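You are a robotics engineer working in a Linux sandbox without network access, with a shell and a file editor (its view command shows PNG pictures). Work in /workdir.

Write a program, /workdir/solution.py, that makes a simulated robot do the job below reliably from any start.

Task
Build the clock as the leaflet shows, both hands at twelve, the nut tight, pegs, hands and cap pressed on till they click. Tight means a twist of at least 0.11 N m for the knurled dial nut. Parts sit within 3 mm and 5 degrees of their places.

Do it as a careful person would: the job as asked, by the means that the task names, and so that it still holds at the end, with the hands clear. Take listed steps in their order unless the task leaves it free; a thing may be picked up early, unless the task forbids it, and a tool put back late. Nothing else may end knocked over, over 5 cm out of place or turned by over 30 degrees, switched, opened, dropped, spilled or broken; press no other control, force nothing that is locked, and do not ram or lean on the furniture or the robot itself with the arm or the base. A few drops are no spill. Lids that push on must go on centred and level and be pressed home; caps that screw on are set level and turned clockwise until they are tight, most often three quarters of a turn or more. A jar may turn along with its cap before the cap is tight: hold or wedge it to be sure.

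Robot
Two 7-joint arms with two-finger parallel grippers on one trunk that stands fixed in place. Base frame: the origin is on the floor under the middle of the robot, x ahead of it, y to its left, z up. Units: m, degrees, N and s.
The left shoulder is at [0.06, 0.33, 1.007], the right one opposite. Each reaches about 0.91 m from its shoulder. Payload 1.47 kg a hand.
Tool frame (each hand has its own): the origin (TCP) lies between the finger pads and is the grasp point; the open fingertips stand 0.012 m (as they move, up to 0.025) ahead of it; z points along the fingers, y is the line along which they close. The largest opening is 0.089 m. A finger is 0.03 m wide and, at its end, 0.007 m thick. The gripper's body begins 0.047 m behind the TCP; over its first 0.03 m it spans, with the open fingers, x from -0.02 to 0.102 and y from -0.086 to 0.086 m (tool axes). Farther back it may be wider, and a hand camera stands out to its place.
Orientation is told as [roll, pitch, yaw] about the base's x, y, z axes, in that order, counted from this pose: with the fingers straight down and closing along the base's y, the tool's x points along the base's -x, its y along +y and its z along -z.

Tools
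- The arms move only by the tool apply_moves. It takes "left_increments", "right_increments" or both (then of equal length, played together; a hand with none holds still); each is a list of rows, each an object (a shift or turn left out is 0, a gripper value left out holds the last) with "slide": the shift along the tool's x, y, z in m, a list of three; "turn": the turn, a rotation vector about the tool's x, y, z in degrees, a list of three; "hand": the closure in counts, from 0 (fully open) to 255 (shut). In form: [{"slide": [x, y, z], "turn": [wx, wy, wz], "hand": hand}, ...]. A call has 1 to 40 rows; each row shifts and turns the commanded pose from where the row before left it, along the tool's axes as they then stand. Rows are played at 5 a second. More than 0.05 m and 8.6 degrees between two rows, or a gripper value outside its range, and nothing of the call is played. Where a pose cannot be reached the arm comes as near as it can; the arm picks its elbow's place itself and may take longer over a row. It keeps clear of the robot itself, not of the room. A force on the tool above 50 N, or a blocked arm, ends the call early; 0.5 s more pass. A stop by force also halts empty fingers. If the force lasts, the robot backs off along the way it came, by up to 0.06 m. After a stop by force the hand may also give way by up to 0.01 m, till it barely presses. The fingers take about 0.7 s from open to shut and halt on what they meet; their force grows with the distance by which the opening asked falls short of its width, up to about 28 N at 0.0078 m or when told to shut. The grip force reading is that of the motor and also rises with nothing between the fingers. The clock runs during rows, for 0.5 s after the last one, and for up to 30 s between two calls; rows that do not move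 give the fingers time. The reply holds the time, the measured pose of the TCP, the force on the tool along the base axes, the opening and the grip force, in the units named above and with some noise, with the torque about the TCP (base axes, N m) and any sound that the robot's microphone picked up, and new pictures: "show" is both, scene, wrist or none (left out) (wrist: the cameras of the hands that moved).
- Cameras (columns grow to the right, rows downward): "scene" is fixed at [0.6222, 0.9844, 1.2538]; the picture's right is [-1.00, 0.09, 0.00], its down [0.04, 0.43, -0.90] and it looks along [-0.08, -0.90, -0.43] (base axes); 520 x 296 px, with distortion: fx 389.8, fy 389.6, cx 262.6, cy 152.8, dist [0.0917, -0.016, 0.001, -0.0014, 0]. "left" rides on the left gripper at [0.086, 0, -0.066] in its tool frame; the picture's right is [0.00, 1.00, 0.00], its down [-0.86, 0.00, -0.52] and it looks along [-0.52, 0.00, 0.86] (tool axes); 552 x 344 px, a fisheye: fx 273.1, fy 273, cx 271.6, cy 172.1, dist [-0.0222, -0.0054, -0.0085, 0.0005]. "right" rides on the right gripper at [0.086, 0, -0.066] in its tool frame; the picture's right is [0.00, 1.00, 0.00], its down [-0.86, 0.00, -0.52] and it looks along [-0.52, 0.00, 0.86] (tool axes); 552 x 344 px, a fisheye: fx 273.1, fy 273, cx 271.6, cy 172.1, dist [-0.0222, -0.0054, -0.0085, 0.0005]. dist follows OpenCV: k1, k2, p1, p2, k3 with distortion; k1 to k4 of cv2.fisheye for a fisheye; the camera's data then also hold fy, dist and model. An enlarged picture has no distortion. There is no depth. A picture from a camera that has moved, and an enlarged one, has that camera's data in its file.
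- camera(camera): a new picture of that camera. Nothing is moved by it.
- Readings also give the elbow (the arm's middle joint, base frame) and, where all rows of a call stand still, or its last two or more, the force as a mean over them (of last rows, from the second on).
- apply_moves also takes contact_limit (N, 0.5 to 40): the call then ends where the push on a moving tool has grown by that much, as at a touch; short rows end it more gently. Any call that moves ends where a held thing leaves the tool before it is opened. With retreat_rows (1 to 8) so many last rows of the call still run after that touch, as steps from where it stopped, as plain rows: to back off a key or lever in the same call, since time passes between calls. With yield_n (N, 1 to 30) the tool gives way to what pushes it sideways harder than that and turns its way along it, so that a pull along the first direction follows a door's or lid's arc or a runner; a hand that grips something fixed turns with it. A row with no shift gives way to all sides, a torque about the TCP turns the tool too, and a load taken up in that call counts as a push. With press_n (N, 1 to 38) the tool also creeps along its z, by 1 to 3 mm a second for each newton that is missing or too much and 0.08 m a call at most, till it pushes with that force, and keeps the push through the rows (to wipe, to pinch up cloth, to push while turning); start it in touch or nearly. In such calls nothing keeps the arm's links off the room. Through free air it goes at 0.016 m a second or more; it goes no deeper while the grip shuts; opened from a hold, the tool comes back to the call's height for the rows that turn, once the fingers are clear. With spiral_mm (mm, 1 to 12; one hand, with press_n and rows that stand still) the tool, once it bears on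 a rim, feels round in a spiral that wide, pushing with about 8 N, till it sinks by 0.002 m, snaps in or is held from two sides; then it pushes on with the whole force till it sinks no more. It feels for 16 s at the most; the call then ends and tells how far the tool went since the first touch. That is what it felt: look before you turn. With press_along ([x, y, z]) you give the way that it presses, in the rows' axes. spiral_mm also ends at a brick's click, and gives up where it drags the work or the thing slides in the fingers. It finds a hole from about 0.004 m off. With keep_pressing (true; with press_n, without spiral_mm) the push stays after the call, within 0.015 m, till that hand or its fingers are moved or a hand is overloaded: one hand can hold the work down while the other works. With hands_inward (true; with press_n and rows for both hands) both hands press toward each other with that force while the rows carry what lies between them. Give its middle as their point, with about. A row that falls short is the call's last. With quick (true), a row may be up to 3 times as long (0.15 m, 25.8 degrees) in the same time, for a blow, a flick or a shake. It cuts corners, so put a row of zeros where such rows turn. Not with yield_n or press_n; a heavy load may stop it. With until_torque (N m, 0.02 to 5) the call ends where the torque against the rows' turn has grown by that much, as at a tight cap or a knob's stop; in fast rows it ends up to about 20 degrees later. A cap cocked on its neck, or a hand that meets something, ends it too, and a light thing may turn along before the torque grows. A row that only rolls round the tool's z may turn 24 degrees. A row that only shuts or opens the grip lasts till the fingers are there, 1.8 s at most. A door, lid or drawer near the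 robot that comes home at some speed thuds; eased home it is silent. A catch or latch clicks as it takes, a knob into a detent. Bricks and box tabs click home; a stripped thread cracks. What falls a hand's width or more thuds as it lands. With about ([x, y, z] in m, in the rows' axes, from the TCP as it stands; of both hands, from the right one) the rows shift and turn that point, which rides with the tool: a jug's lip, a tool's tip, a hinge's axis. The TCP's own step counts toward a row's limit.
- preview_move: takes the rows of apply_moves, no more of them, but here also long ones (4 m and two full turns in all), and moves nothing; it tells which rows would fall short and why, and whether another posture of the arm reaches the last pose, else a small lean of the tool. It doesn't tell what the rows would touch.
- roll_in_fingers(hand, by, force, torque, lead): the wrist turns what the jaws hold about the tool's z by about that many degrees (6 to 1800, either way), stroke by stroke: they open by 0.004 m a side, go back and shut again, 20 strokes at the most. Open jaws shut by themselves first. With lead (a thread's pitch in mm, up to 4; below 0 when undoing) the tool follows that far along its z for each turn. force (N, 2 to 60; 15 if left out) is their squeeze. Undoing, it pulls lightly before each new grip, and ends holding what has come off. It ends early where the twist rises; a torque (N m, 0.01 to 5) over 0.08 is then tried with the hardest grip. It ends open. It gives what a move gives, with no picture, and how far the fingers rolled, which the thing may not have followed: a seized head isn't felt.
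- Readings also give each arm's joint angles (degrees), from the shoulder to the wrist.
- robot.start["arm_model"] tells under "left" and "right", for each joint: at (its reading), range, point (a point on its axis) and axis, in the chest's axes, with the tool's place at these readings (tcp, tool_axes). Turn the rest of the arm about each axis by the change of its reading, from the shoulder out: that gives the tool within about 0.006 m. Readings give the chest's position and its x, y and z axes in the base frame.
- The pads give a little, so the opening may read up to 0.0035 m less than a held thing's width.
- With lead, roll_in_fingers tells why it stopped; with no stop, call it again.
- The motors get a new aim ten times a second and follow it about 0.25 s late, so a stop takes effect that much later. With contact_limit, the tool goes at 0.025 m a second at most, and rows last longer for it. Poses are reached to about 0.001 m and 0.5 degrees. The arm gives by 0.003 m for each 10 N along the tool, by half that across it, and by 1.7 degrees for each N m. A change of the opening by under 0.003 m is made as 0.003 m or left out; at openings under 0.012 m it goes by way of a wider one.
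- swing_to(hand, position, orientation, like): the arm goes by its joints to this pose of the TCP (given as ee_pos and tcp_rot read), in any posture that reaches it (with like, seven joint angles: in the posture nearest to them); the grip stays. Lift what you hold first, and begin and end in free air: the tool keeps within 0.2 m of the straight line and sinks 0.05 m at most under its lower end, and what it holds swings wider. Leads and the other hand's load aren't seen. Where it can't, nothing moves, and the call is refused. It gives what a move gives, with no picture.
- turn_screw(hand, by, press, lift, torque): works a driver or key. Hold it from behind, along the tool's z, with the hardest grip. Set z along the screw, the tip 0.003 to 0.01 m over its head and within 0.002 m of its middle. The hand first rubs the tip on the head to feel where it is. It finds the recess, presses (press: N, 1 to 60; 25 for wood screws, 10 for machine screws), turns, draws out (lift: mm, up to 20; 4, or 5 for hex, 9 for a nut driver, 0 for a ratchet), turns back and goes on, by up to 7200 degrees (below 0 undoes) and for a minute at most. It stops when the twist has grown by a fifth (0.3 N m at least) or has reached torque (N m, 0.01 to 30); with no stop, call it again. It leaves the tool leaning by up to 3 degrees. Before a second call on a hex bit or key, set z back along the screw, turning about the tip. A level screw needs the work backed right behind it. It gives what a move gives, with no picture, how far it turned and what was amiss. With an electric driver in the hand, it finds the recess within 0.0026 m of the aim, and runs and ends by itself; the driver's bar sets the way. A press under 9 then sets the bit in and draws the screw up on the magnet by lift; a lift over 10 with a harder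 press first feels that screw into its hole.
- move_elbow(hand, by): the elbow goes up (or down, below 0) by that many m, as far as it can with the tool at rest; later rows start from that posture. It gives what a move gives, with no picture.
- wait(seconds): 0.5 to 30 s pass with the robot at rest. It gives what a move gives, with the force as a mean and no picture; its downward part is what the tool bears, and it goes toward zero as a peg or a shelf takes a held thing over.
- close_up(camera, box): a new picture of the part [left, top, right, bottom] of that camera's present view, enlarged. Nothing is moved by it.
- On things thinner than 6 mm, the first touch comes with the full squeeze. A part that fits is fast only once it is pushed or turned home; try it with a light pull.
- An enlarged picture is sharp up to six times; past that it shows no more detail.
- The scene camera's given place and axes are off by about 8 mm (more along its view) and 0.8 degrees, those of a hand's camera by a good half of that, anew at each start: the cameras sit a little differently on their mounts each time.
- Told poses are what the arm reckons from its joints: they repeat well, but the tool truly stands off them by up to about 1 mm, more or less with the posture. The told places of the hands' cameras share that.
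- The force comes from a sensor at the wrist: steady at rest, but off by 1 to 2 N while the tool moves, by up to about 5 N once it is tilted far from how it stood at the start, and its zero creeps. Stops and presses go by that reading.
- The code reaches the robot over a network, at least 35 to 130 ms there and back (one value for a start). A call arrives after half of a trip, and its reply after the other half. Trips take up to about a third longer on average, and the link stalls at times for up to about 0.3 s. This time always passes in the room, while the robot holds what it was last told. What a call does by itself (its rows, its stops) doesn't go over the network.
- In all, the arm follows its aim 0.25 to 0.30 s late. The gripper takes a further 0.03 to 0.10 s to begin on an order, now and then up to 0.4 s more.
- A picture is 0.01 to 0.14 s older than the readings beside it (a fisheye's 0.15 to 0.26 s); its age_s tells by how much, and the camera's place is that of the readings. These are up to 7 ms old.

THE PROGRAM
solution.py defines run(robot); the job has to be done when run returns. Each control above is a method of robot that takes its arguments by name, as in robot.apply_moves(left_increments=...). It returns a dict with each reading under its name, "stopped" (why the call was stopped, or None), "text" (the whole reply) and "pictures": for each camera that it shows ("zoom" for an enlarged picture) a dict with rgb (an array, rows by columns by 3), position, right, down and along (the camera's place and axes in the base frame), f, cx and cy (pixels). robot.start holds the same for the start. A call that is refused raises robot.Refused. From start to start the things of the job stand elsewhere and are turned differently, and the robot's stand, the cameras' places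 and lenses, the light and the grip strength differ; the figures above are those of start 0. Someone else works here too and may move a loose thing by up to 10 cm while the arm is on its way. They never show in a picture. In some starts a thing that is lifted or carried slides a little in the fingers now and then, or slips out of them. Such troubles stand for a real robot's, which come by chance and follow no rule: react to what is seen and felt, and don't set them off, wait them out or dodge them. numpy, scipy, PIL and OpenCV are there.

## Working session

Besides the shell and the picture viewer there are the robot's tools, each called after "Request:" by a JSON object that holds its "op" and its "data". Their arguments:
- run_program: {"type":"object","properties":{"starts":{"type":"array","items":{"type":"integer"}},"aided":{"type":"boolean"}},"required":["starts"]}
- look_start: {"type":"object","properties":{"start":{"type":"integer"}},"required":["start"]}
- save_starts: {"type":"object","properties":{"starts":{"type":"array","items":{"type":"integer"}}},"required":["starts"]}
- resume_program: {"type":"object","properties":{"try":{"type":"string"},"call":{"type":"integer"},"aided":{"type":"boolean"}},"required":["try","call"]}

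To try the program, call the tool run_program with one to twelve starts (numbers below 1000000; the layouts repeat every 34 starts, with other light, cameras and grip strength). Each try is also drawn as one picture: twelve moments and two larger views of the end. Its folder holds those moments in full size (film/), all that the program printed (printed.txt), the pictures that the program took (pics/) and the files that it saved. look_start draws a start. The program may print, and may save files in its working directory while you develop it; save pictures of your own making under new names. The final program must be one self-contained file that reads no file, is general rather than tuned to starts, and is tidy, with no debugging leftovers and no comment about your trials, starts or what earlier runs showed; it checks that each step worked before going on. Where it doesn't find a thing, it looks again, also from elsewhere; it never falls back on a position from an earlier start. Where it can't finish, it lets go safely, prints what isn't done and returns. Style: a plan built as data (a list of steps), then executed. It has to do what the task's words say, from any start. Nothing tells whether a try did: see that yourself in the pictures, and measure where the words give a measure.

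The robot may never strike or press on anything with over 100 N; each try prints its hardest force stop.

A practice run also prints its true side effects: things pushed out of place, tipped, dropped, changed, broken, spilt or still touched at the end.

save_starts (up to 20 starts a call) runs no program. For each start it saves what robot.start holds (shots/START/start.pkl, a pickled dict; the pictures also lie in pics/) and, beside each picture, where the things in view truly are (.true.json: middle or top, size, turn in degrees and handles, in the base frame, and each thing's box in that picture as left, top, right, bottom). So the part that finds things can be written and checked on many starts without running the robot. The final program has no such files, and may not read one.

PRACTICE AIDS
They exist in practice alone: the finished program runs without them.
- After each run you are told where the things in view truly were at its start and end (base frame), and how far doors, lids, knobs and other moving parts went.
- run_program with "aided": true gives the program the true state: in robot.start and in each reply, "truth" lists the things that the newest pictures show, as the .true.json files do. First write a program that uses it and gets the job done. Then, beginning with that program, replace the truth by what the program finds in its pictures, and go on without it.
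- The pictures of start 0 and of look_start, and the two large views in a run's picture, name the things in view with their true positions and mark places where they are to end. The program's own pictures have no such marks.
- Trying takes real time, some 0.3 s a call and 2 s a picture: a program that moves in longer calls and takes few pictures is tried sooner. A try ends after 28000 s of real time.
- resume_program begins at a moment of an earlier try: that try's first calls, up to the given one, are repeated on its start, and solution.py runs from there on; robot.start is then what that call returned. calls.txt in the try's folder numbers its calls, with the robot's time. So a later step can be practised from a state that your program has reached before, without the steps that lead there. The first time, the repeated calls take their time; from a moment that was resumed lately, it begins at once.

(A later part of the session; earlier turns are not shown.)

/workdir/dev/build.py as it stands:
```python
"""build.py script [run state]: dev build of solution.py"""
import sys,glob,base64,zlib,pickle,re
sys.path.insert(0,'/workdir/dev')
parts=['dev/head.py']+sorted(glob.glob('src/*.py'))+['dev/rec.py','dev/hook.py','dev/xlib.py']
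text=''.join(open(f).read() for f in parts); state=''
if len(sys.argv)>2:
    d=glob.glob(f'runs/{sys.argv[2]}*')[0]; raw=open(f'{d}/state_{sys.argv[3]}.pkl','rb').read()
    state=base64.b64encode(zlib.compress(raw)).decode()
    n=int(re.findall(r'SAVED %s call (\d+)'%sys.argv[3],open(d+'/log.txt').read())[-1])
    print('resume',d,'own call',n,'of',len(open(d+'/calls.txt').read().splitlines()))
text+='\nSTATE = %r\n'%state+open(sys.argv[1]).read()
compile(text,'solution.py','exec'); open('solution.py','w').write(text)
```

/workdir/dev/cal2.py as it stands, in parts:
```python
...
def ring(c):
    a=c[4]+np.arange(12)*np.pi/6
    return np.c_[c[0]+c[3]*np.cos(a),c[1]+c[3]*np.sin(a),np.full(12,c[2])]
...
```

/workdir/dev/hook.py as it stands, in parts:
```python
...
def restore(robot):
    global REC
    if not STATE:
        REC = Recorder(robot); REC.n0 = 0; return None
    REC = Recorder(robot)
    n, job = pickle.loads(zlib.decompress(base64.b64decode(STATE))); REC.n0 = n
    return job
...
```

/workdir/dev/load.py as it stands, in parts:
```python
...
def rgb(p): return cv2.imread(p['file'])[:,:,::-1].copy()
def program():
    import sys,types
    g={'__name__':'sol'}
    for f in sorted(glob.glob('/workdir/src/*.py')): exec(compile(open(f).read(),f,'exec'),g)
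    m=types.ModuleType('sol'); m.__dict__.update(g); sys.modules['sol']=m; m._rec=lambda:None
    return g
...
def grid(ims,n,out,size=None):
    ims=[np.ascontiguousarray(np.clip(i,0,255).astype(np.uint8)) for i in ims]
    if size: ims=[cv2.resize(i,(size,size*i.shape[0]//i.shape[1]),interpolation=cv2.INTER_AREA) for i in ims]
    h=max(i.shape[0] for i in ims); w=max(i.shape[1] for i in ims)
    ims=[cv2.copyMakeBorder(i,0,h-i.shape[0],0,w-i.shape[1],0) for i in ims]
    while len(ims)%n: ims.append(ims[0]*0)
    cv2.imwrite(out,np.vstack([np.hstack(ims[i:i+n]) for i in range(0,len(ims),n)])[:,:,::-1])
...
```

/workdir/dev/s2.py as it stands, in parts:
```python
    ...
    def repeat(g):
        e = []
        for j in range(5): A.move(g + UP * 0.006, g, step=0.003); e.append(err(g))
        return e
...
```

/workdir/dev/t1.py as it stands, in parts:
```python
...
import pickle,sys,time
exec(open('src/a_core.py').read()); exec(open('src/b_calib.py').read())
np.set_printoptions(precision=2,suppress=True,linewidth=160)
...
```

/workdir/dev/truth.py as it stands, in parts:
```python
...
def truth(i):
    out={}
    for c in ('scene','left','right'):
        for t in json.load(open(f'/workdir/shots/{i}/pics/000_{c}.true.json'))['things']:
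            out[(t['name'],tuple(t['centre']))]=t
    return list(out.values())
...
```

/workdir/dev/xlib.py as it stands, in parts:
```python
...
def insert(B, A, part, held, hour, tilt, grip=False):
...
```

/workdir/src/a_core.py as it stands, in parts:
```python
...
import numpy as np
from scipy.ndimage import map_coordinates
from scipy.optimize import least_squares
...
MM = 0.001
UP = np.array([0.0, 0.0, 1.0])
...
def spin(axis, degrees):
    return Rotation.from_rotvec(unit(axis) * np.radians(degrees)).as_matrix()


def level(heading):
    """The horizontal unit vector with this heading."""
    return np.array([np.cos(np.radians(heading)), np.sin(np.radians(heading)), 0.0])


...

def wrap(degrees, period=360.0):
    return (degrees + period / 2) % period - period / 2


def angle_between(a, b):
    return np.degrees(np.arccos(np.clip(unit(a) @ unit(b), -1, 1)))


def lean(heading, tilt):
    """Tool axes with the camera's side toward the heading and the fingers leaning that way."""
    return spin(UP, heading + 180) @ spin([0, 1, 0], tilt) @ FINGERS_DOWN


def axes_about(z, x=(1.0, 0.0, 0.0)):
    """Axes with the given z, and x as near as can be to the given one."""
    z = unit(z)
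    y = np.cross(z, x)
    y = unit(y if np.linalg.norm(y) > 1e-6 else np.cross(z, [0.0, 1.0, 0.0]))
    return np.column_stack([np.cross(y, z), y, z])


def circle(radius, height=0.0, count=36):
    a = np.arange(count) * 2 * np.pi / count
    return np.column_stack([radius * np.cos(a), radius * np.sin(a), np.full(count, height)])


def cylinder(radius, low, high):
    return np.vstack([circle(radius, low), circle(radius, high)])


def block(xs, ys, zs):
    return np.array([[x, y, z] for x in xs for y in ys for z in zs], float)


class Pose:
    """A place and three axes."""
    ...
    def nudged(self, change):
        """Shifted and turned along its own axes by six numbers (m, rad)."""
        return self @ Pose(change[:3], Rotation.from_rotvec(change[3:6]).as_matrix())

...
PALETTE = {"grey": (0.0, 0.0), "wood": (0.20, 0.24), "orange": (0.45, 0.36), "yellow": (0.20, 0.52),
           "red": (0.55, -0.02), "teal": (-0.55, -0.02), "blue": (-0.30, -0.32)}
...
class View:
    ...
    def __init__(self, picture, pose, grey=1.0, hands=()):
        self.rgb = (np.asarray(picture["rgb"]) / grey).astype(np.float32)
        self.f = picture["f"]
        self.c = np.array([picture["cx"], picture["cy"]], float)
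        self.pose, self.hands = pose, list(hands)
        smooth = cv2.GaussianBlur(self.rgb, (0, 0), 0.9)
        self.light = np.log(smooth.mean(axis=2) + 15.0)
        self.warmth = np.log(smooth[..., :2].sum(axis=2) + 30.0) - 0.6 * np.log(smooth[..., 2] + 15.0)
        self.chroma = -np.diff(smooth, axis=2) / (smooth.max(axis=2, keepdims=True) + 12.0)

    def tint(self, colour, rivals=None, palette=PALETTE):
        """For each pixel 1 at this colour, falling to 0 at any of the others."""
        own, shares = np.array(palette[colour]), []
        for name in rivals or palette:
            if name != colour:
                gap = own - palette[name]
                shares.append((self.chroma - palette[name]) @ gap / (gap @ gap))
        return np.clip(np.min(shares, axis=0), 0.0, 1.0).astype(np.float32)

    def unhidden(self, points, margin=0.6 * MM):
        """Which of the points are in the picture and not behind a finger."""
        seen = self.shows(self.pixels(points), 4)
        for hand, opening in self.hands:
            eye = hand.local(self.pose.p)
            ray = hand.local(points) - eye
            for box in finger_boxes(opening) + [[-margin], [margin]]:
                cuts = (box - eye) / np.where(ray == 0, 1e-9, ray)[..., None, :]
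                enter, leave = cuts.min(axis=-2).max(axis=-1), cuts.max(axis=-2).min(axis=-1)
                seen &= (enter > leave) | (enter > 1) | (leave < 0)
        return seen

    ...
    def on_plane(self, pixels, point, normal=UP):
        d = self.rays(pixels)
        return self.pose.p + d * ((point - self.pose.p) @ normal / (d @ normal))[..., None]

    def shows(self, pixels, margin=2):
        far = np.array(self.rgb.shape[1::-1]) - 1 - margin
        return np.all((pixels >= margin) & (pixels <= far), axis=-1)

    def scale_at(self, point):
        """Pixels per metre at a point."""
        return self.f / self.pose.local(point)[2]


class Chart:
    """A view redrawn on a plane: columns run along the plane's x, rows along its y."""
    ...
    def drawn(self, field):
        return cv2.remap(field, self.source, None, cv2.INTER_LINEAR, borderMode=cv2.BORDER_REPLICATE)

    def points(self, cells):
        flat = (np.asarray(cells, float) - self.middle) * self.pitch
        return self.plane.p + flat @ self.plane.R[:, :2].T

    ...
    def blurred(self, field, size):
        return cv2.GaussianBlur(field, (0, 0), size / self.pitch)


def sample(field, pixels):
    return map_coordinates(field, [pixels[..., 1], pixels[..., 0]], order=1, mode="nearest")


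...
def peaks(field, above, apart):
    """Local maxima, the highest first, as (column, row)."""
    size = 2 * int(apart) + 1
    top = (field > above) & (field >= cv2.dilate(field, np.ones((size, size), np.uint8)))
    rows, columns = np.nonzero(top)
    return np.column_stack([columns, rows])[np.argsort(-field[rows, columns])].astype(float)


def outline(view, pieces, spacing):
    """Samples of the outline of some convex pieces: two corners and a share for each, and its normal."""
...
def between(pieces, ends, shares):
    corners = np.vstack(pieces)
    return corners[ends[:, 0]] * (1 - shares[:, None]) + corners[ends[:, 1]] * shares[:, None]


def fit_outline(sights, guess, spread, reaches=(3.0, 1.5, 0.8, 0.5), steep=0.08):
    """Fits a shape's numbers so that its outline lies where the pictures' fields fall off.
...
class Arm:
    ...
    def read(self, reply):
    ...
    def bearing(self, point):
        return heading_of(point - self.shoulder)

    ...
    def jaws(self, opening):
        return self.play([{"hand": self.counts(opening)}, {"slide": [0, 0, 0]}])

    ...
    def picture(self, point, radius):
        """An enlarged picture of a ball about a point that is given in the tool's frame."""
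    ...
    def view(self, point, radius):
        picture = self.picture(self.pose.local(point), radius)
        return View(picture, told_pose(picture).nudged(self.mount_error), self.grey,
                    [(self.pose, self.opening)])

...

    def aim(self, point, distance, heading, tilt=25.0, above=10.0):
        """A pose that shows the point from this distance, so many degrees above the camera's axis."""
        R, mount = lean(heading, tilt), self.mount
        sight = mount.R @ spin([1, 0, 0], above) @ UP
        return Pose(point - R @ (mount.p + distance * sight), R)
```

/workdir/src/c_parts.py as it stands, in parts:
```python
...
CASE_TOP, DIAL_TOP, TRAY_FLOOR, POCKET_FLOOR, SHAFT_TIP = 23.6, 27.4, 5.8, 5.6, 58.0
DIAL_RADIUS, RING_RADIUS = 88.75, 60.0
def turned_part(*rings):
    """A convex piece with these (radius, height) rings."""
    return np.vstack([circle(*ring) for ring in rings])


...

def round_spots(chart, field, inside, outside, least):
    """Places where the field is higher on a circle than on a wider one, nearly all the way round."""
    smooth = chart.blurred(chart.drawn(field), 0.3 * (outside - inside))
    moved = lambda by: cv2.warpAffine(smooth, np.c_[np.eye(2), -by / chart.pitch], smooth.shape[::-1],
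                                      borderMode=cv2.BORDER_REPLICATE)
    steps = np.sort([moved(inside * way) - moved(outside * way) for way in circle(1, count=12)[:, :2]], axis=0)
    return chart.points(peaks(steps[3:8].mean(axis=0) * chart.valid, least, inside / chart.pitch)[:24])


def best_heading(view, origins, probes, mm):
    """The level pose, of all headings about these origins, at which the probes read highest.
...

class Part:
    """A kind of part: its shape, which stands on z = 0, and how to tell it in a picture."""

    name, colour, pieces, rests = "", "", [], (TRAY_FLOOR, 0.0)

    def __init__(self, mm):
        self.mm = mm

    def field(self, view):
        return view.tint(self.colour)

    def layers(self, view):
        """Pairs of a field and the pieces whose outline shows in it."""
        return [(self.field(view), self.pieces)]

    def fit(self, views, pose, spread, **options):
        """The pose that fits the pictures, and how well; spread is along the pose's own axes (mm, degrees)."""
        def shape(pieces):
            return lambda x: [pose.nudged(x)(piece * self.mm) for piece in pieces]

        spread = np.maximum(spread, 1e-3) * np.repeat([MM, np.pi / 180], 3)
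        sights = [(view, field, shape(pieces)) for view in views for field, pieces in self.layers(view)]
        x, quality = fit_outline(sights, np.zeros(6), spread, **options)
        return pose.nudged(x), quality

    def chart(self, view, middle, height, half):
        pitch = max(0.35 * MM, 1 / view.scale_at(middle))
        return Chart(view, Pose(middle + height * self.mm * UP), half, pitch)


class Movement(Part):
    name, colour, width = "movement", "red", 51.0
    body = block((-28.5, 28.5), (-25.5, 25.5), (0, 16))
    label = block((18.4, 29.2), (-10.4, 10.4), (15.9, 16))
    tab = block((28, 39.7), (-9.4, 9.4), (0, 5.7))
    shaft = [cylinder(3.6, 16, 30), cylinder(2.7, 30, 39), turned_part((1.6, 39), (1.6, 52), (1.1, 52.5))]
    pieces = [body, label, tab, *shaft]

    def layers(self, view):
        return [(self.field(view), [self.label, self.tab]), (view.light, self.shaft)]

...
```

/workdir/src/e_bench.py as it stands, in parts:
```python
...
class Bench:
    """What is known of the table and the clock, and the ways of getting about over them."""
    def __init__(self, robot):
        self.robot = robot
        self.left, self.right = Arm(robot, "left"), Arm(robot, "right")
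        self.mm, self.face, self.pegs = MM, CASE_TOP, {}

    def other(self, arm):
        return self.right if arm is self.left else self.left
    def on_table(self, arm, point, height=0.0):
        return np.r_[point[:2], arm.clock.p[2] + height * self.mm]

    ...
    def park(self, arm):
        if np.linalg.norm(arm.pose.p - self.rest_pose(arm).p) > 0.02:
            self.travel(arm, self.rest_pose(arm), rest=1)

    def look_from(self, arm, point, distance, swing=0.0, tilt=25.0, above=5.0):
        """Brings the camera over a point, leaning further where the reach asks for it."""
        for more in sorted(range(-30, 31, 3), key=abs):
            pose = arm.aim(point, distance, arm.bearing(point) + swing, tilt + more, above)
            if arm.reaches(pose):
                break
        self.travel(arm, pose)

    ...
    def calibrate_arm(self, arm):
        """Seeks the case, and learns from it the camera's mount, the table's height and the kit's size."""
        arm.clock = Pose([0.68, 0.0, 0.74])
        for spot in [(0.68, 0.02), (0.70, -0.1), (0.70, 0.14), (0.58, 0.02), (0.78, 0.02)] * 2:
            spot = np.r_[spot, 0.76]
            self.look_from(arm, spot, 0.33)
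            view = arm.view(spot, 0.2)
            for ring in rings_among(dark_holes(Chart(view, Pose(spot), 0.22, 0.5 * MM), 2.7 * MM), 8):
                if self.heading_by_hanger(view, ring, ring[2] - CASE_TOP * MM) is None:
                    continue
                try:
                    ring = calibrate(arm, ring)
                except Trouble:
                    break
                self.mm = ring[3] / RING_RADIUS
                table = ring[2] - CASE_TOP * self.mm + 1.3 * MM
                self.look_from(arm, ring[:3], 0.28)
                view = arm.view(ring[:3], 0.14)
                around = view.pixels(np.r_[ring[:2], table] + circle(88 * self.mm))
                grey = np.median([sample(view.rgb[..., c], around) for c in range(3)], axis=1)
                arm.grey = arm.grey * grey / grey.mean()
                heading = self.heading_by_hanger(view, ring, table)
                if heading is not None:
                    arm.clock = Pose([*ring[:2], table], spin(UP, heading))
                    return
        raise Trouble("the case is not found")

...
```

View /workdir/v/a.png

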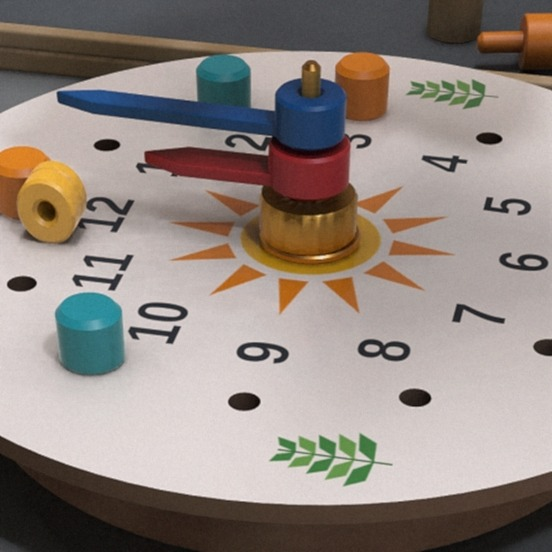

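```bash
cd /workdir && python - <<'E'
import re
s=open('src/a_core.py').read()
s=s.replace('''    def aim(self, point, distance, heading, tilt=25.0, above=10.0):
        """A pose that shows the point from this distance, so many degrees above the camera's axis."""
        R, mount = lean(heading, tilt), self.mount
        sight = mount.R @ spin([1, 0, 0], above) @ UP''','''    def aim(self, point, distance, heading, tilt=25.0, above=10.0, aside=0.0):
        """A pose that shows the point from this distance, so many degrees off the camera's axis."""
        R, mount = lean(heading, tilt), self.mount
        sight = mount.R @ spin([1, 0, 0], above) @ spin([0, 1, 0], aside) @ UP''')
open('src/a_core.py','w').write(s)
s=open('src/e_bench.py').read()
s=s.replace('''        self.mm, self.face, self.pegs = MM, CASE_TOP, {}
''','''        self.mm, self.face, self.pegs = MM, CASE_TOP, {}
        self.left.clock = self.right.clock = Pose([0.68, 0.0, 0.74])
''').replace('''        arm.clock = Pose([0.68, 0.0, 0.74])
''','')
s=s.replace('swing=0.0, tilt=25.0, above=5.0):','tilt=25.0, above=5.0, aside=0.0):').replace('arm.bearing(point) + swing, tilt + more, above)','arm.bearing(point), tilt + more, above, aside)')
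s=s.replace('self.mm = ring[3] / RING_RADIUS','self.mm = 0.995 * ring[3] / RING_RADIUS')
open('src/e_bench.py','w').write(s)
E
cat > dev/s4.py <<'E'
def run(robot):
    restore(robot); B = Bench(REC); L, R = B.left, B.right
    B.park(L); B.calibrate_arm(R); R.jaws(0.03); data = dict(mm=B.mm, clock=R.clock, survey=[], near=[])
    def shot(point, r):
        v = R.view(point, r); p = dict(REC.last['pictures']['zoom']); p['rgb'] = cv2.imencode('.png', p['rgb'])[1]
        return dict(pic=p, pose=v.pose, grey=R.grey, hands=v.hands, spot=point)
    for x, y in ((-0.1, 0), (0.08, 0), (0.08, -0.18), (-0.1, -0.18), (-0.1, -0.36), (0.08, -0.36), (0.0, -0.54)):
        spot = B.on_table(R, R.clock.p[:2] + [x, y], 10); B.look_from(R, spot, 0.3, 15, 15); data['survey'].append(shot(spot, 0.15))
    T = {}
    for t in REC.truth.values():
        if not any(t['name'] == o['name'] and np.linalg.norm(np.subtract(t['centre'], o['centre'])) < 0.006 for o in T.values()): T[len(T)] = t
    data['truth'] = list(T.values()); stand = 0
    for t in sorted(T.values(), key=lambda t: t['centre'][1]):
        if not any(w in t['name'] for w in ('peg', 'cap', 'nut')): continue
        if 'peg' in t['name'] and t['tilt'] < 10:
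            stand += 1
            if stand > 2: continue
        spot = B.on_table(R, t['centre'], 12); vs = []
        for tilt, aside in ((35, 30), (35, -30), (5, 0)):
            B.look_from(R, spot, 0.22, tilt, 15, aside); vs.append(shot(spot, 0.065))
        data['near'].append((t, vs))
    pickle.dump(data, open('data.pkl', 'wb'))
    print(len(T), sum('peg' in t['name'] for t in T.values()), sorted({t['name'][:12] for t in T.values()}))
E
python dev/build.py dev/s4.py
```

```text
(no output)
```

Request:
{"op": "run_program", "data": {"starts": [8,2], "aided": true}}

```text
start 8: the program ran to its end; ended at 213 s after 169 calls; force stops 0; side effects: none; picture: runs/033_start8/film.png
truly, at the start (base frame, m): clock case middle [0.691, -0.024, 0.759], turned -87.0 degrees; clock movement middle [0.595, 0.258, 0.775], turned -92.0 degrees; printed clock dial middle [0.737, 0.33, 0.784], turned -92.0 degrees; rubber washer middle [0.587, 0.345, 0.758], turned -92.0 degrees; brass washer middle [0.59, 0.418, 0.758], turned -92.0 degrees; teal hour peg middle [0.567, -0.264, 0.755], turned -55.0 degrees; teal hour peg middle [0.568, -0.361, 0.755], turned 87.0 degrees; orange hour peg middle [0.638, -0.294, 0.755], turned 78.0 degrees; teal hour peg middle [0.65, -0.155, 0.755], turned -48.0 degrees; teal hour peg middle [0.568, -0.15, 0.755], turned 144.0 degrees; orange hour peg middle [0.698, -0.124, 0.754], turned 101.0 degrees; teal hour peg middle [0.636, -0.222, 0.762], turned -92.0 degrees; teal hour peg middle [0.624, -0.347, 0.755], turned -16.0 degrees; orange hour peg middle [0.687, -0.361, 0.755], turned 12.0 degrees; teal hour peg middle [0.73, -0.206, 0.755], turned -8.0 degrees; teal hour peg middle [0.68, -0.257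, 0.755], turned -62.0 degrees
truly, at the end (base frame, m): clock case middle [0.691, -0.024, 0.759], turned -87.0 degrees; clock movement middle [0.595, 0.258, 0.775], turned -92.0 degrees; printed clock dial middle [0.737, 0.33, 0.784], turned -92.0 degrees; rubber washer middle [0.587, 0.345, 0.758], turned -92.0 degrees; brass washer middle [0.59, 0.418, 0.758], turned -92.0 degrees; teal hour peg middle [0.567, -0.264, 0.755], turned -55.0 degrees; teal hour peg middle [0.568, -0.361, 0.755], turned 87.0 degrees; orange hour peg middle [0.638, -0.294, 0.755], turned 78.0 degrees; teal hour peg middle [0.65, -0.155, 0.755], turned -48.0 degrees; teal hour peg middle [0.568, -0.15, 0.755], turned 144.0 degrees; orange hour peg middle [0.698, -0.124, 0.754], turned 101.0 degrees; teal hour peg middle [0.636, -0.222, 0.762], turned -92.0 degrees; teal hour peg middle [0.624, -0.347, 0.755], turned -16.0 degrees; orange hour peg middle [0.687, -0.361, 0.755], turned 12.0 degrees; teal hour peg middle [0.73, -0.206, 0.755], turned -8.0 degrees; teal hour peg middle [0.68, -0.257, 0.755], turned -62.0 degrees
16 11 ['brass washer', 'clock case', 'clock moveme', 'orange hour ', 'printed cloc', 'rubber washe', 'teal hour pe']

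start 2: the program ran to its end; ended at 224 s after 169 calls; force stops 0; side effects: none; picture: runs/033_start2/film.png
truly, at the start (base frame, m): clock case middle [0.649, 0.151, 0.761], turned -83.0 degrees; clock movement middle [0.489, 0.358, 0.778], turned -85.0 degrees; printed clock dial middle [0.629, 0.455, 0.788], turned -85.0 degrees; rubber washer middle [0.469, 0.45, 0.76], turned -85.0 degrees; brass washer middle [0.462, 0.527, 0.76], turned -85.0 degrees; teal hour peg middle [0.572, -0.168, 0.756], turned 84.0 degrees; teal hour peg middle [0.54, -0.227, 0.756], turned 20.0 degrees; orange hour peg middle [0.605, -0.151, 0.763], turned -83.0 degrees; teal hour peg middle [0.581, -0.026, 0.756], turned -44.0 degrees; teal hour peg middle [0.481, 0.007, 0.75], turned 163.0 degrees; orange hour peg middle [0.649, -0.007, 0.757], turned -26.0 degrees; teal hour peg middle [0.593, -0.089, 0.756], turned -31.0 degrees; teal hour peg middle [0.62, -0.23, 0.756], turned -21.0 degrees; orange hour peg middle [0.668, -0.223, 0.756], turned -29.0 degrees; teal hour peg middle [0.655, -0.093, 0.763], turned -83.0 degrees; teal hour peg middle [0.645, -0.152, 0.756], turned -14.0 degrees
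truly, at the end (base frame, m): clock case middle [0.649, 0.151, 0.761], turned -83.0 degrees; clock movement middle [0.489, 0.358, 0.778], turned -85.0 degrees; printed clock dial middle [0.629, 0.455, 0.788], turned -85.0 degrees; rubber washer middle [0.469, 0.45, 0.76], turned -85.0 degrees; brass washer middle [0.462, 0.527, 0.76], turned -85.0 degrees; teal hour peg middle [0.572, -0.168, 0.756], turned 84.0 degrees; teal hour peg middle [0.54, -0.227, 0.756], turned 20.0 degrees; orange hour peg middle [0.605, -0.151, 0.763], turned -83.0 degrees; teal hour peg middle [0.581, -0.026, 0.756], turned -44.0 degrees; teal hour peg middle [0.481, 0.007, 0.75], turned 163.0 degrees; orange hour peg middle [0.649, -0.007, 0.757], turned -26.0 degrees; teal hour peg middle [0.593, -0.089, 0.756], turned -31.0 degrees; teal hour peg middle [0.62, -0.23, 0.756], turned -21.0 degrees; orange hour peg middle [0.668, -0.223, 0.756], turned -29.0 degrees; teal hour peg middle [0.655, -0.093, 0.763], turned -83.0 degrees; teal hour peg middle [0.645, -0.152, 0.756], turned -14.0 degrees
16 11 ['brass washer', 'clock case', 'clock moveme', 'orange hour ', 'printed cloc', 'rubber washe', 'teal hour pe']
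```

```bash
cd /workdir && cat >> dev/load.py <<'E'
def survey(d,g):
    D=pickle.load(open(d+'/data.pkl','rb'))
    def view(e):
        p=dict(e['pic']); p['rgb']=cv2.imdecode(p['rgb'],1); v=g['View'](p,e['pose'],e['grey'],e['hands']); v.spot=e['spot']; return v
    D['view']=view; return D
E
python - <<'E'
import sys; sys.path.insert(0,'dev')
from load import *
g=program(); ims=[]
for d in('runs/033_start8','runs/033_start2'):
    D=survey(d,g); ims+=[D['view'](e).rgb for e in D['survey'][1:]]; print(D['mm'],D['clock'].p,[ (t['tilt']) for t in D['truth']])
for d in('runs/033_start8','runs/033_start2'):
    D=survey(d,g); ims+=[D['view'](e).rgb for e in D['near'][-1][1]]
grid(ims,6,'v/a.png',320)
E
```

```text
0.001028601134139947 [ 0.67139273 -0.02370717  0.74394718] [0, 0, 0, 0, 0, 90, 90, 90, 90, 90, 180, 0, 90, 90, 90, 90]
0.001094192793413893 [0.6283587  0.14840371 0.74420267] [0, 0, 0, 0, 0, 90, 90, 0, 90, 90, 95, 90, 90, 90, 0, 90]
```

View /workdir/v/a.png

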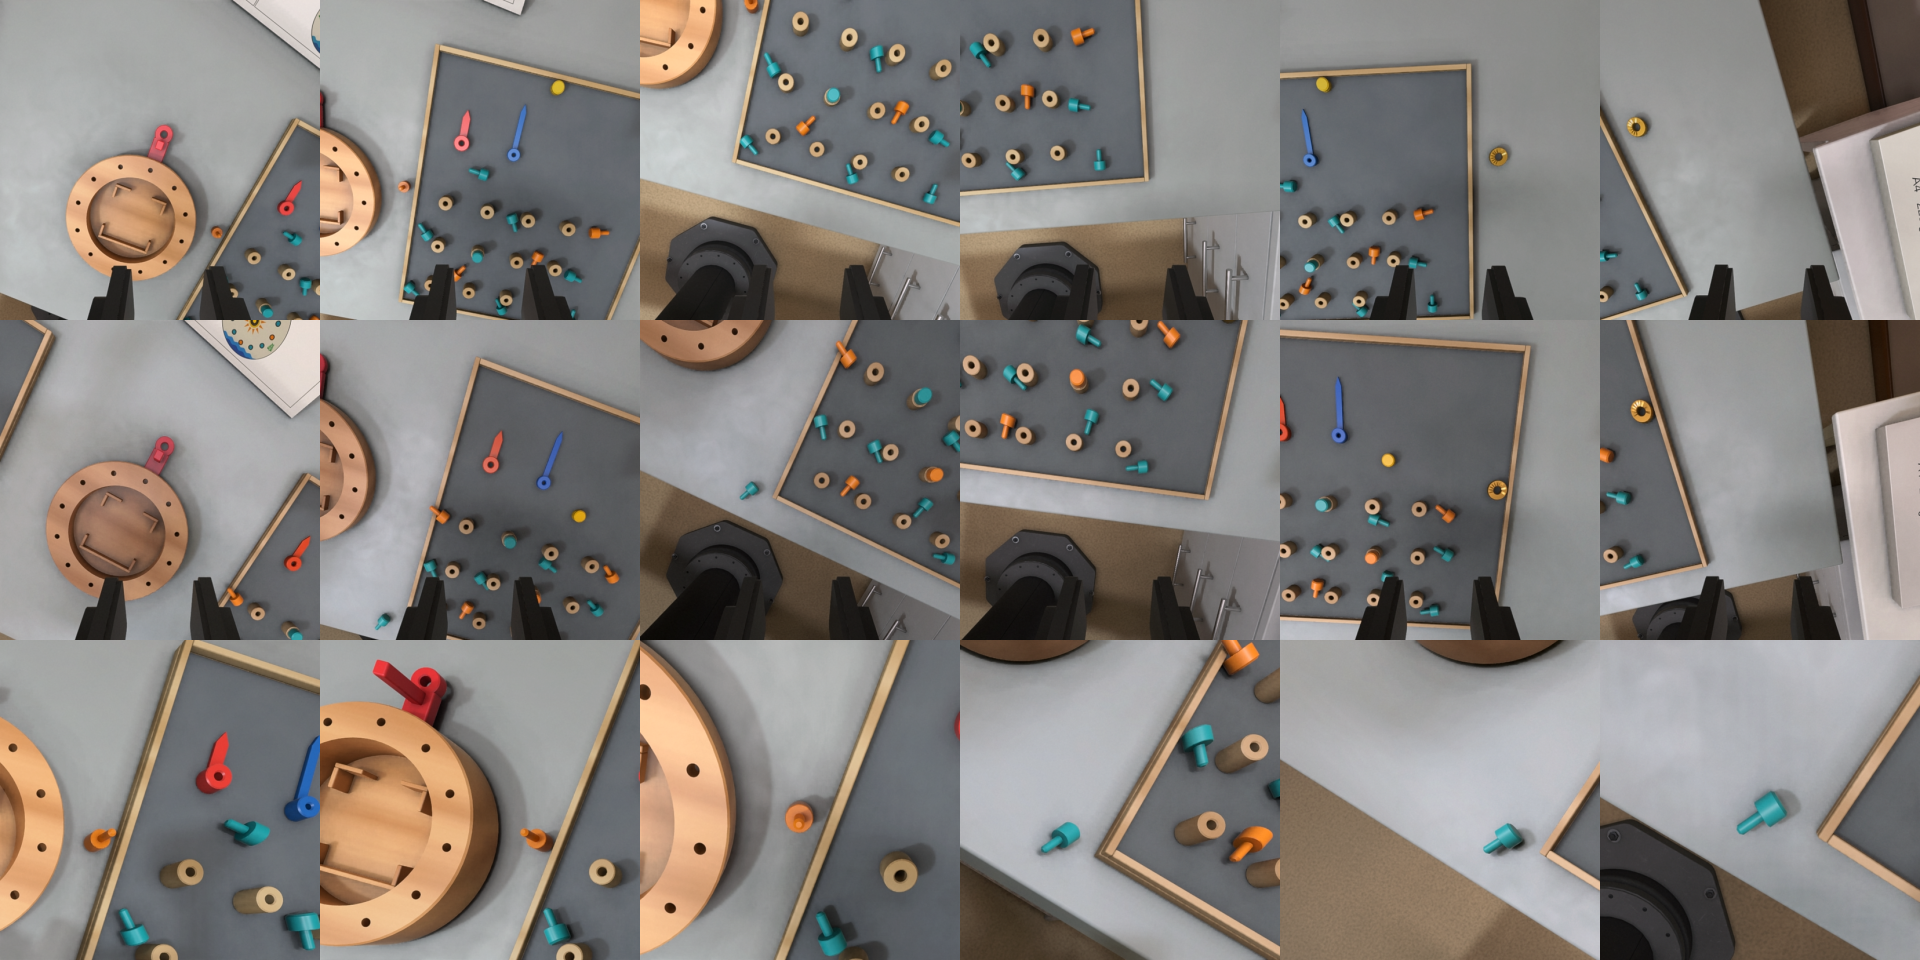

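```bash
cd /workdir && python - <<'E'
import sys; sys.path.insert(0,'dev')
from load import *
g=program(); ims=[]
for d,k in(('runs/033_start8',2),('runs/033_start8',4),('runs/033_start2',3),('runs/033_start2',5)):
    D=survey(d,g); v=D['view'](D['survey'][k])
    gray=lambda f: np.dstack([f*255]*3)
    ims+=[v.rgb,gray(v.tint('orange')),gray(v.tint('teal')),gray(v.tint('yellow')),gray(np.linalg.norm(v.chroma,axis=2)*3)]
grid(ims,5,'v/a.png',340)
E
```

```text
(no output)
```

View /workdir/v/a.png

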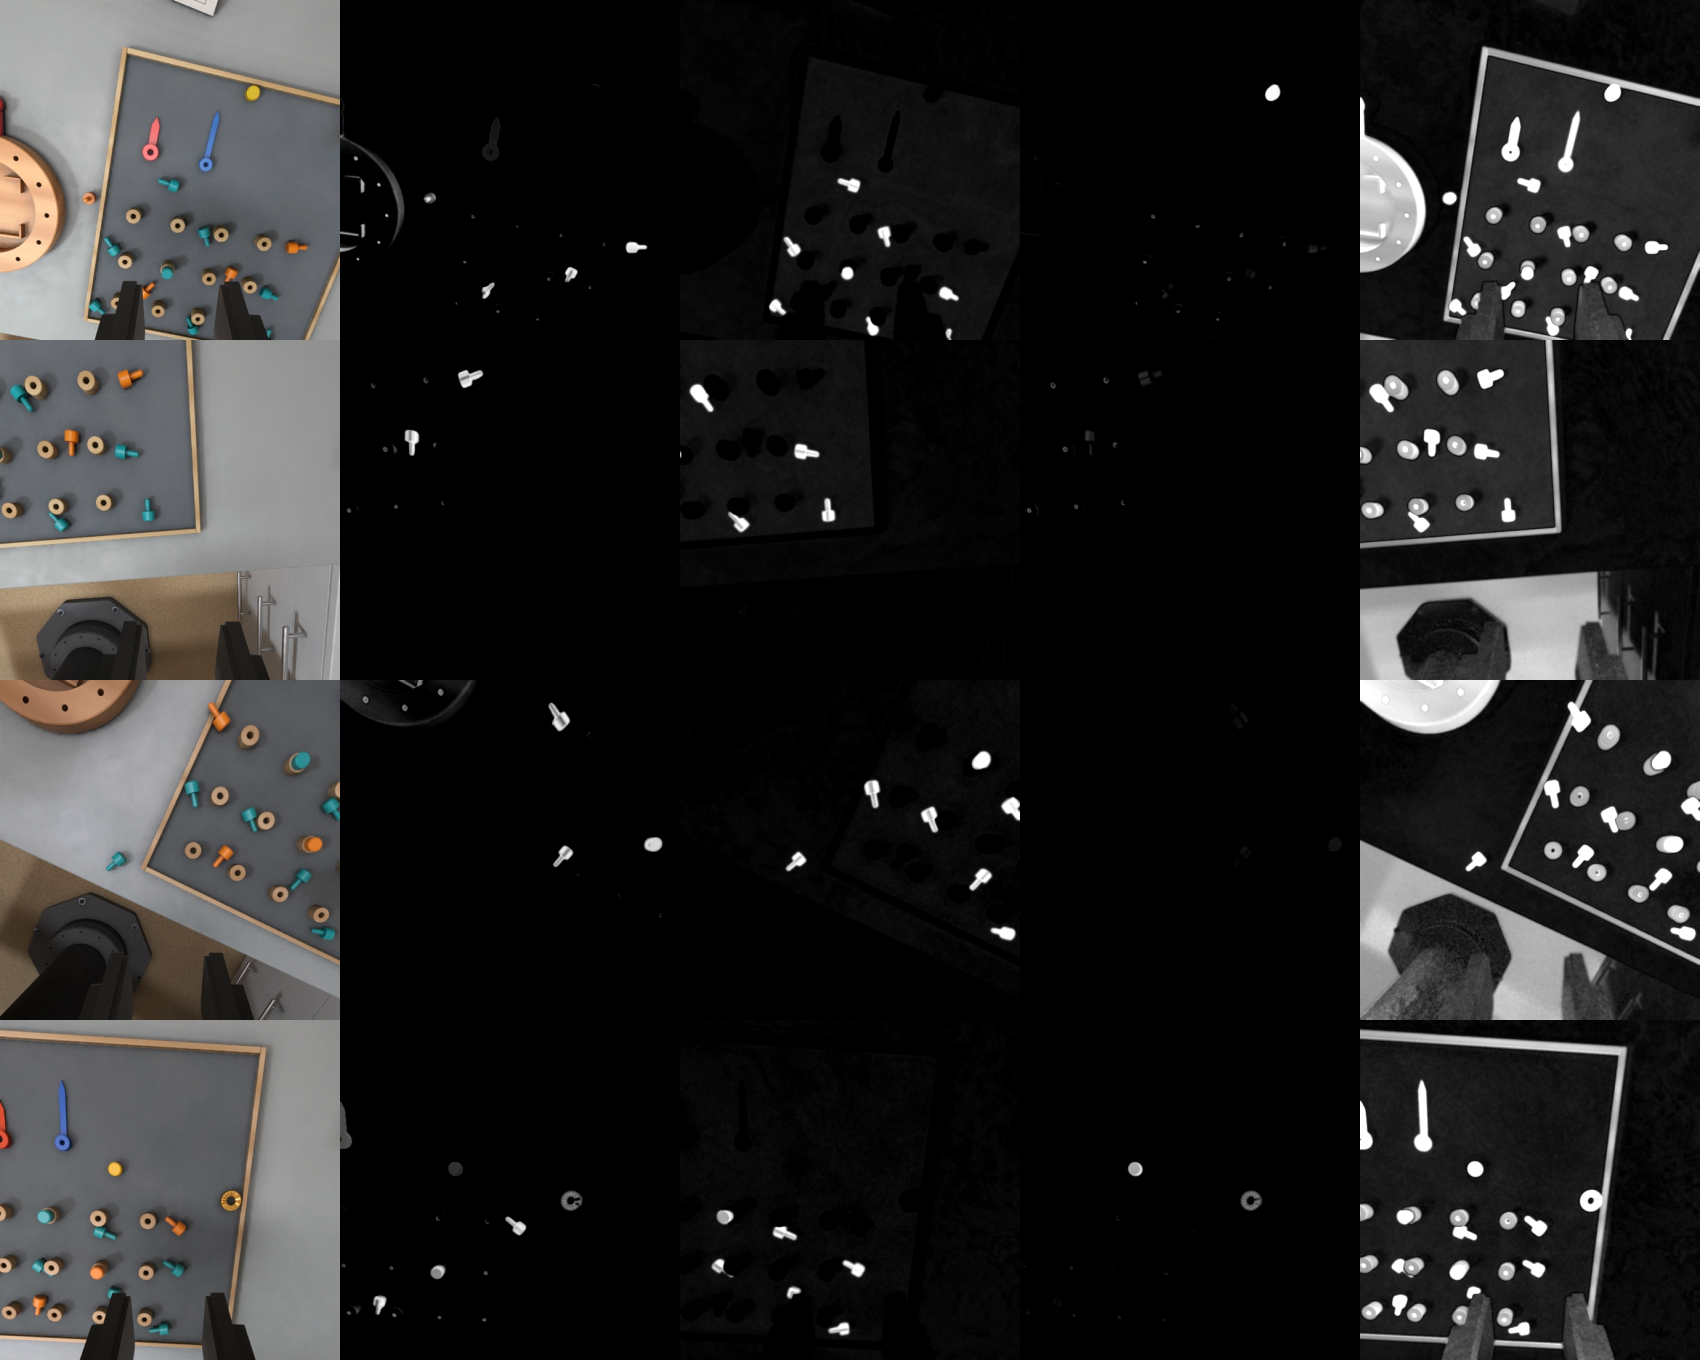

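```bash
cd /workdir && python - <<'E'
s=open('src/a_core.py').read()
old=s[s.index('    def tint(self'):s.index('    def unhidden')]
s=s.replace(old,'''    def tint(self, colour, rivals=tuple(PALETTE)):
        """For each pixel 1 at this colour, falling to 0 at any of the others."""
        if (colour, rivals) not in self.tints:
            gaps = {name: np.subtract(PALETTE[colour], PALETTE[name]) for name in rivals if name != colour}
            shares = [(self.chroma - PALETTE[name]) @ gap / (gap @ gap) for name, gap in gaps.items()]
            self.tints[colour, rivals] = np.clip(np.min(shares, axis=0), 0.0, 1.0).astype(np.float32)
        return self.tints[colour, rivals]

    def colourful(self):
        """1 where something stands on the grey of the table and the trays."""
        return (np.linalg.norm(self.chroma, axis=2) > 0.14).astype(np.float32)

    def silhouette(self, pieces, margin):
        mask = np.zeros(self.light.shape, np.float32)
        width = max(1, int(2 * margin * self.scale_at(pieces[0].mean(axis=0))))
        for piece in pieces:
            hull = cv2.convexHull(np.round(self.pixels(piece)).astype(np.int32))
            cv2.polylines(cv2.fillConvexPoly(mask, hull, 1.0), [hull], True, 1.0, width)
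        return mask

''').replace("self.pose, self.hands = pose, list(hands)","self.pose, self.hands, self.tints = pose, list(hands), {}")
open('src/a_core.py','w').write(s)

s=open('src/c_parts.py').read()
s=s[:s.index('class Part:')]+'''class Part:
    """A kind of part: its shape, which stands on z = 0, and how to tell it in a picture."""

    name, colour, pieces, rests = "", "", [], (TRAY_FLOOR, 0.0)

    def __init__(self, mm):
        self.mm = mm

    def field(self, view):
        return view.tint(self.colour)

    def layers(self, view, pose):
        """Pairs of a field and the pieces whose outline shows in it."""
        return [(self.field(view), self.pieces)]

    def solid(self, pose, pieces=None):
        return [pose(piece * self.mm) for piece in pieces or self.pieces]

    def chart(self, view, middle, height, half):
        pitch = max(0.35 * MM, 1 / view.scale_at(middle))
        return Chart(view, Pose(middle + height * self.mm * UP), half, pitch)

    def likeness(self, views, pose):
        """By how much the fields fall across the outline, summed along it."""
        total = 0.0
        for view in views:
            step = 1.5 * MM * view.scale_at(pose.p)
            for field, pieces in self.layers(view, pose):
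                solid = self.solid(pose, pieces)
                ends, shares, normals = outline(view, solid, step)
                pixels = view.pixels(between(solid, ends, shares))
                total += np.sum(sample(field, pixels - step * normals) - sample(field, pixels + step * normals))
        return total / len(views)

    def fit(self, views, pose, spread, **options):
        """The pose that fits the pictures, and how well; spread is along the pose's own axes (mm, degrees)."""
        def shape(pieces):
            return lambda x: self.solid(pose.nudged(x), pieces)

        spread = np.maximum(spread, 1e-3) * np.repeat([MM, np.pi / 180], 3)
        sights = [(view, field, shape(pieces)) for view in views for field, pieces in self.layers(view, pose)]
        x, quality = fit_outline(sights, np.zeros(6), spread, **options)
        return pose.nudged(x), quality

    def fit_at_rest(self, views, pose):
        """Like fit, for a part that lies somewhere; its height is free only if there are several views."""
        upright, several = np.abs(pose.R[2]) > 0.7, len(views) > 1
        return self.fit(views, pose, np.r_[np.where(upright, 3.0 * several, 3.0),
                                           np.where(upright, 8.0, 1.5 * several)])

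    def sightings(self, views, middle, half, rests, tries):
        """The poses at which the part may lie about a point of the table, each with its quality, the best first."""
        guesses = [guess for rest in rests for guess in self.guesses(views[-1], middle + rest * self.mm * UP, half)]
        groups = []
        for guess in sorted(guesses, key=lambda guess: -self.likeness(views, guess)):
            group = next((group for group in groups if apart(group[0].p, guess.p) < 0.011), None)
            groups.append([guess]) if group is None else group.append(guess)
        merit = lambda fit: fit[1] * self.likeness(views, fit[0])
        return sorted((max((self.fit_at_rest(views, guess) for guess in group[:tries]), key=merit)
                       for group in groups[:12]), key=merit, reverse=True)


class Movement(Part):
    name, colour, width = "movement", "red", 51.0
    body = block((-28.5, 28.5), (-25.5, 25.5), (0, 16))
    label = block((18.4, 29.2), (-10.4, 10.4), (15.9, 16))
    tab = block((28, 39.7), (-9.4, 9.4), (0, 5.7))
    shaft = [cylinder(3.6, 16, 30), cylinder(2.7, 30, 39), turned_part((1.6, 39), (1.6, 52), (1.1, 52.5))]
    pieces = [body, label, tab, *shaft]

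    def layers(self, view, pose):
        return [(self.field(view), [self.label, self.tab]), (view.light, self.shaft)]

    def guesses(self, view, floor, half):
        red, brass = self.field(view), view.tint("wood", ("grey",))
        chart, found = self.chart(view, floor, 16, half + 0.025), []
        probes = [(red, block((20, 24, 28), (-8, 0, 8), (16,)), 1), (red, block((32, 38), (-7, 7), (5,)), 0.5),
                  (red, block((20, 26), (-14, 14), (16,)), -0.5), (red, block((14,), (-8, 0, 8), (16,)), -0.5),
                  (brass, circle(2.8, 22, 6), 0.7), (brass, circle(15, 16, 8), -1)]
        for spot in blobs(chart, red, 5 * MM, 0.3, 0.02)[:4]:
            origins = spot + MM * block(range(-9, 10, 3), range(-9, 10, 3), (0,))
            pose, score = best_heading(view, origins, probes, self.mm)
            found += [pose] * int(score > 1.0)
        return found


class RoundPart(Part):
    radius, height, contrast = 0.0, 0.0, 0.25

    @property
    def pieces(self):
        return [cylinder(self.radius, 0, self.height)]

    @property
    def width(self):
        return 2 * self.radius

    def guesses(self, view, floor, half):
        chart = self.chart(view, floor, self.height / 2, half)
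        spots = round_spots(chart, self.field(view), (self.radius - 2) * self.mm,
                            (self.radius + 2.5) * self.mm, self.contrast)
        return [Pose(spot - self.height / 2 * self.mm * UP) for spot in spots]

    def centred(self, view, spot, floor, height, axis):
        """The pose with its z along the axis whose middle is so high, on the line of sight to the spot."""
        middle = view.on_plane(view.pixels(spot), floor + height * self.mm * UP)
        return Pose(middle - self.height / 2 * self.mm * axis, axes_about(axis, UP))

    def on_its_side(self, view, spot, floor):
        return [self.centred(view, spot, floor, self.radius, level(heading)) for heading in range(0, 360, 15)]


class RubberWasher(RoundPart):
    name, radius, height, rests, contrast = "rubber washer", 12.0, 1.8, (14.5, TRAY_FLOOR, 0.0), 0.12

    def field(self, view):
        return -view.light


class BrassWasher(RoundPart):
    name, radius, height, rests = "brass washer", 9.9, 1.6, (14.5, TRAY_FLOOR, 0.0)

    def field(self, view):
        return view.warmth


class Nut(RoundPart):
    name, radius, height = "nut", 9.6, 7.9

    def field(self, view):
        return view.warmth


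class Cap(RoundPart):
    name, colour, radius, height = "cap", "yellow", 6.0, 9.0


class Peg(RoundPart):
    """Its origin is under the head, and its z runs from the stem to the head."""

    radius, height, stem, socket = 6.0, 9.5, 12.0, 14.0
    pieces = [turned_part((6, 0), (6, 8.6), (5.1, 9.5)), turned_part((1.3, -12), (2.35, -10.9), (2.35, 0))]

    def __init__(self, mm, colour):
        self.mm, self.colour, self.name = mm, colour, colour + " peg"

    def layers(self, view, pose):
        return [(self.field(view), self.pieces[:1] if is_upright(pose) else self.pieces)]

    def guesses(self, view, floor, half):
        found = []
        for spot in blobs(self.chart(view, floor, self.radius, half), self.field(view), 3 * MM, 0.3, 0.008)[:10]:
            found += self.on_its_side(view, spot, floor) + [
                self.centred(view, spot, floor, self.socket + self.height / 2, UP),
                self.centred(view, spot, floor, self.height / 2, -UP)]
        return found


class Hand(RoundPart):
    """Its origin is under the hub, and its x runs along the blade."""

    blade = None

    @property
    def pieces(self):
        return [cylinder(self.radius, 0, self.height), self.blade]

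    def guesses(self, view, floor, half):
        field, found = self.field(view), []
        along = np.linspace(12, self.blade[:, 0].max() - 8, 6)
        probes = [(field, circle(self.radius - 2, self.height / 2, 8), 1), (field, block(along, (0,), (1,)), 1),
                  (field, block(along[2:], (-8, 8), (1,)), -1), (field, circle(self.radius + 4, 3, 8)[1:], -1)]
        for spot in blobs(self.chart(view, floor, self.height / 2, half), field, 4 * MM, 0.25, 0.012)[:6]:
            pose, score = best_heading(view, spot + MM * block((-3, 0, 3), (-3, 0, 3), (0,)), probes, self.mm)
            found += [pose] * int(score > 0.7)
        return found


class HourHand(Hand):
    name, colour, radius, height, blade = "hour hand", "red", 7.9, 7.0, blade(3.8, 5, 25, 33.3, 2.4)


class MinuteHand(Hand):
    name, colour, radius, height, blade = "minute hand", "blue", 6.75, 6.3, blade(2.9, 5, 43, 51, 1.5)


def surroundings(views, solid, floor):
    """Points on the things round a part: what is colourful in all views, and not the part itself."""
    across, up = np.arange(-45, 45.1, 1.25), np.arange(2, 29, 1.5)
    cells = floor + MM * np.stack(np.meshgrid(across, across, up), axis=-1)
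    filled, other, count = True, False, 0
    for view in views:
        pixels = view.pixels(cells)
        seen = view.shows(pixels)
        filled = filled & (~seen | (sample(view.colourful(), pixels) > 0.5))
        other = other | (sample(view.silhouette(solid, 0.8 * MM), pixels) < 0.5)
        count = count + seen
    filled = binary_opening(filled & other & (count > 1), np.ones((2, 2, 2)))
    return cells[filled & ~binary_erosion(filled, border_value=1)]
'''
s=s.replace('''def round_spots(''','''def is_upright(pose):
    return pose.R[2, 2] > 0.9


def blobs(chart, field, size, least, spacing):
    smooth = chart.blurred(chart.drawn(field), size) * chart.valid
    return chart.points(peaks(smooth, least, spacing / chart.pitch))


def round_spots(''')
open('src/c_parts.py','w').write(s)
s=open('src/a_core.py').read()
s=s.replace('from scipy.ndimage import map_coordinates','from scipy.ndimage import binary_erosion, binary_opening, map_coordinates')
s=s.replace('''def wrap(degrees''','''def apart(a, b):
    """The distance between points, seen from above."""
    return np.linalg.norm((a - b)[..., :2], axis=-1)


def wrap(degrees''')
open('src/a_core.py','w').write(s)
E
cat > dev/p1.py <<'E'
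import sys,time; sys.path.insert(0,'/workdir/dev')
from load import *
g=program(); globals().update({k:v for k,v in g.items() if k!='__name__'}); np.set_printoptions(precision=1,suppress=True,linewidth=170)
ims=[]
for d in sys.argv[1:]:
    D=survey(d,g); u=D['mm']; z0=D['clock'].p[2]
    for t,es in D['near']:
        vs=[D['view'](e) for e in es]; part=Peg(u,t['name'].split()[0]); t0=time.time()
        S=part.sightings(vs,np.r_[t['centre'][:2],z0],0.02,part.rests,3); pose,q=S[0]; t1=time.time()
        low=np.vstack(part.solid(pose))[:,2].min(); floor=np.r_[pose.p[:2],z0+(5.8*u if low-z0>3*u else 0)]
        ob=surroundings(vs,part.solid(pose),floor)
        print(t['name'][:4],t['tilt'],'q %.2f'%q,'like %.0f'%part.likeness(vs,pose),(pose([0,0,-1.25*u])-t['centre'])*1000,'tilt %.0f'%angle_between(pose.R[:,2],UP),'low %.1f'%((low-z0)/u),len(S),len(ob),'%.1f %.1f s'%(t1-t0,time.time()-t1))
        ch=Chart(vs[-1],Pose(floor+6*MM*UP),0.045,0.3*MM); H=np.zeros(ch.rgb.shape[:2],np.uint8)
        for p in ob[np.argsort(ob[:,2])]:
            c=ch.cells(p).astype(int); H[max(c[1]-2,0):c[1]+3,max(c[0]-2,0):c[0]+3]=(p[2]-floor[2])/0.028*255
        ims+=[ch.rgb,cv2.applyColorMap(H,cv2.COLORMAP_TURBO)[:,:,::-1]*0.7+0.3*ch.rgb]
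grid(ims,10,'/workdir/v/a.png',190)
E
python dev/p1.py runs/033_start8 runs/033_start2
```

```text
teal 90 q 0.97 like 41 [-1.   1.2  0.9] tilt 90 low 5.6 2 1327 0.3 0.0 s
oran 90 q 0.88 like 39 [-0.6  1.1  1. ] tilt 89 low 5.7 1 432 0.2 0.0 s
teal 90 q 0.95 like 40 [-0.7  0.2  1.2] tilt 89 low 6.0 1 894 0.2 0.0 s
oran 90 q 0.90 like 38 [-0.8  0.4  1.2] tilt 90 low 5.9 1 2030 0.2 0.0 s
teal 90 q 0.84 like 40 [-1.   0.2  0.9] tilt 90 low 5.6 1 1821 0.2 0.0 s
teal 90 q 0.93 like 40 [-1.   0.6  0.8] tilt 89 low 5.6 1 2129 0.2 0.0 s
teal 0 q 0.77 like 31 [-1.5  0.6  0.9] tilt 1 low 7.6 1 1265 0.2 0.0 s
teal 90 q 0.89 like 40 [-0.9  1.1  0.4] tilt 89 low 5.2 1 1549 0.2 0.0 s
teal 90 q 0.72 like 37 [-0.4  0.7  0.7] tilt 89 low 5.4 2 1654 0.3 0.0 s
teal 90 q 0.84 like 42 [-1.1  0.6  0.7] tilt 89 low 5.5 1 1411 0.2 0.0 s
oran 180 q 0.62 like 24 [-0.9  0.5  0.8] tilt 179 low -0.3 1 2258 0.2 0.1 s
teal 90 q 0.88 like 44 [-0.2 -0.5 -0.3] tilt 90 low 4.5 2 1001 0.3 0.0 s
teal 90 q 0.95 like 44 [-0.1 -0.4 -0.2] tilt 91 low 4.4 1 1584 0.2 0.0 s
oran 90 q 0.90 like 40 [-0.7 -0.7  0.5] tilt 89 low 5.2 2 847 0.3 0.0 s
teal 90 q 0.93 like 44 [-0.9 -0.4 -0.2] tilt 90 low 4.6 1 2127 0.2 0.0 s
teal 90 q 0.91 like 43 [-0.5 -0.1 -0.1] tilt 90 low 4.7 1 1575 0.2 0.0 s
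oran 0 q 0.79 like 27 [-0.5  0.3  0.1] tilt 0 low 6.6 1 1272 0.2 0.1 s
teal 0 q 0.85 like 32 [-0.2  0.2  0.3] tilt 0 low 6.7 1 467 0.2 0.0 s
teal 90 q 0.80 like 42 [-0.9  0.4  0.1] tilt 90 low 4.9 1 1701 0.2 0.0 s
teal 90 q 0.88 like 45 [-0.7 -0.  -0.3] tilt 90 low 4.5 1 1307 0.2 0.1 s
oran 95 q 0.84 like 39 [-0.8  0.2 -0.4] tilt 93 low 4.8 2 982 0.3 0.0 s
teal 90 q 0.89 like 44 [-1.3  0.3  0.1] tilt 91 low -0.7 1 832 0.3 0.1 s
```

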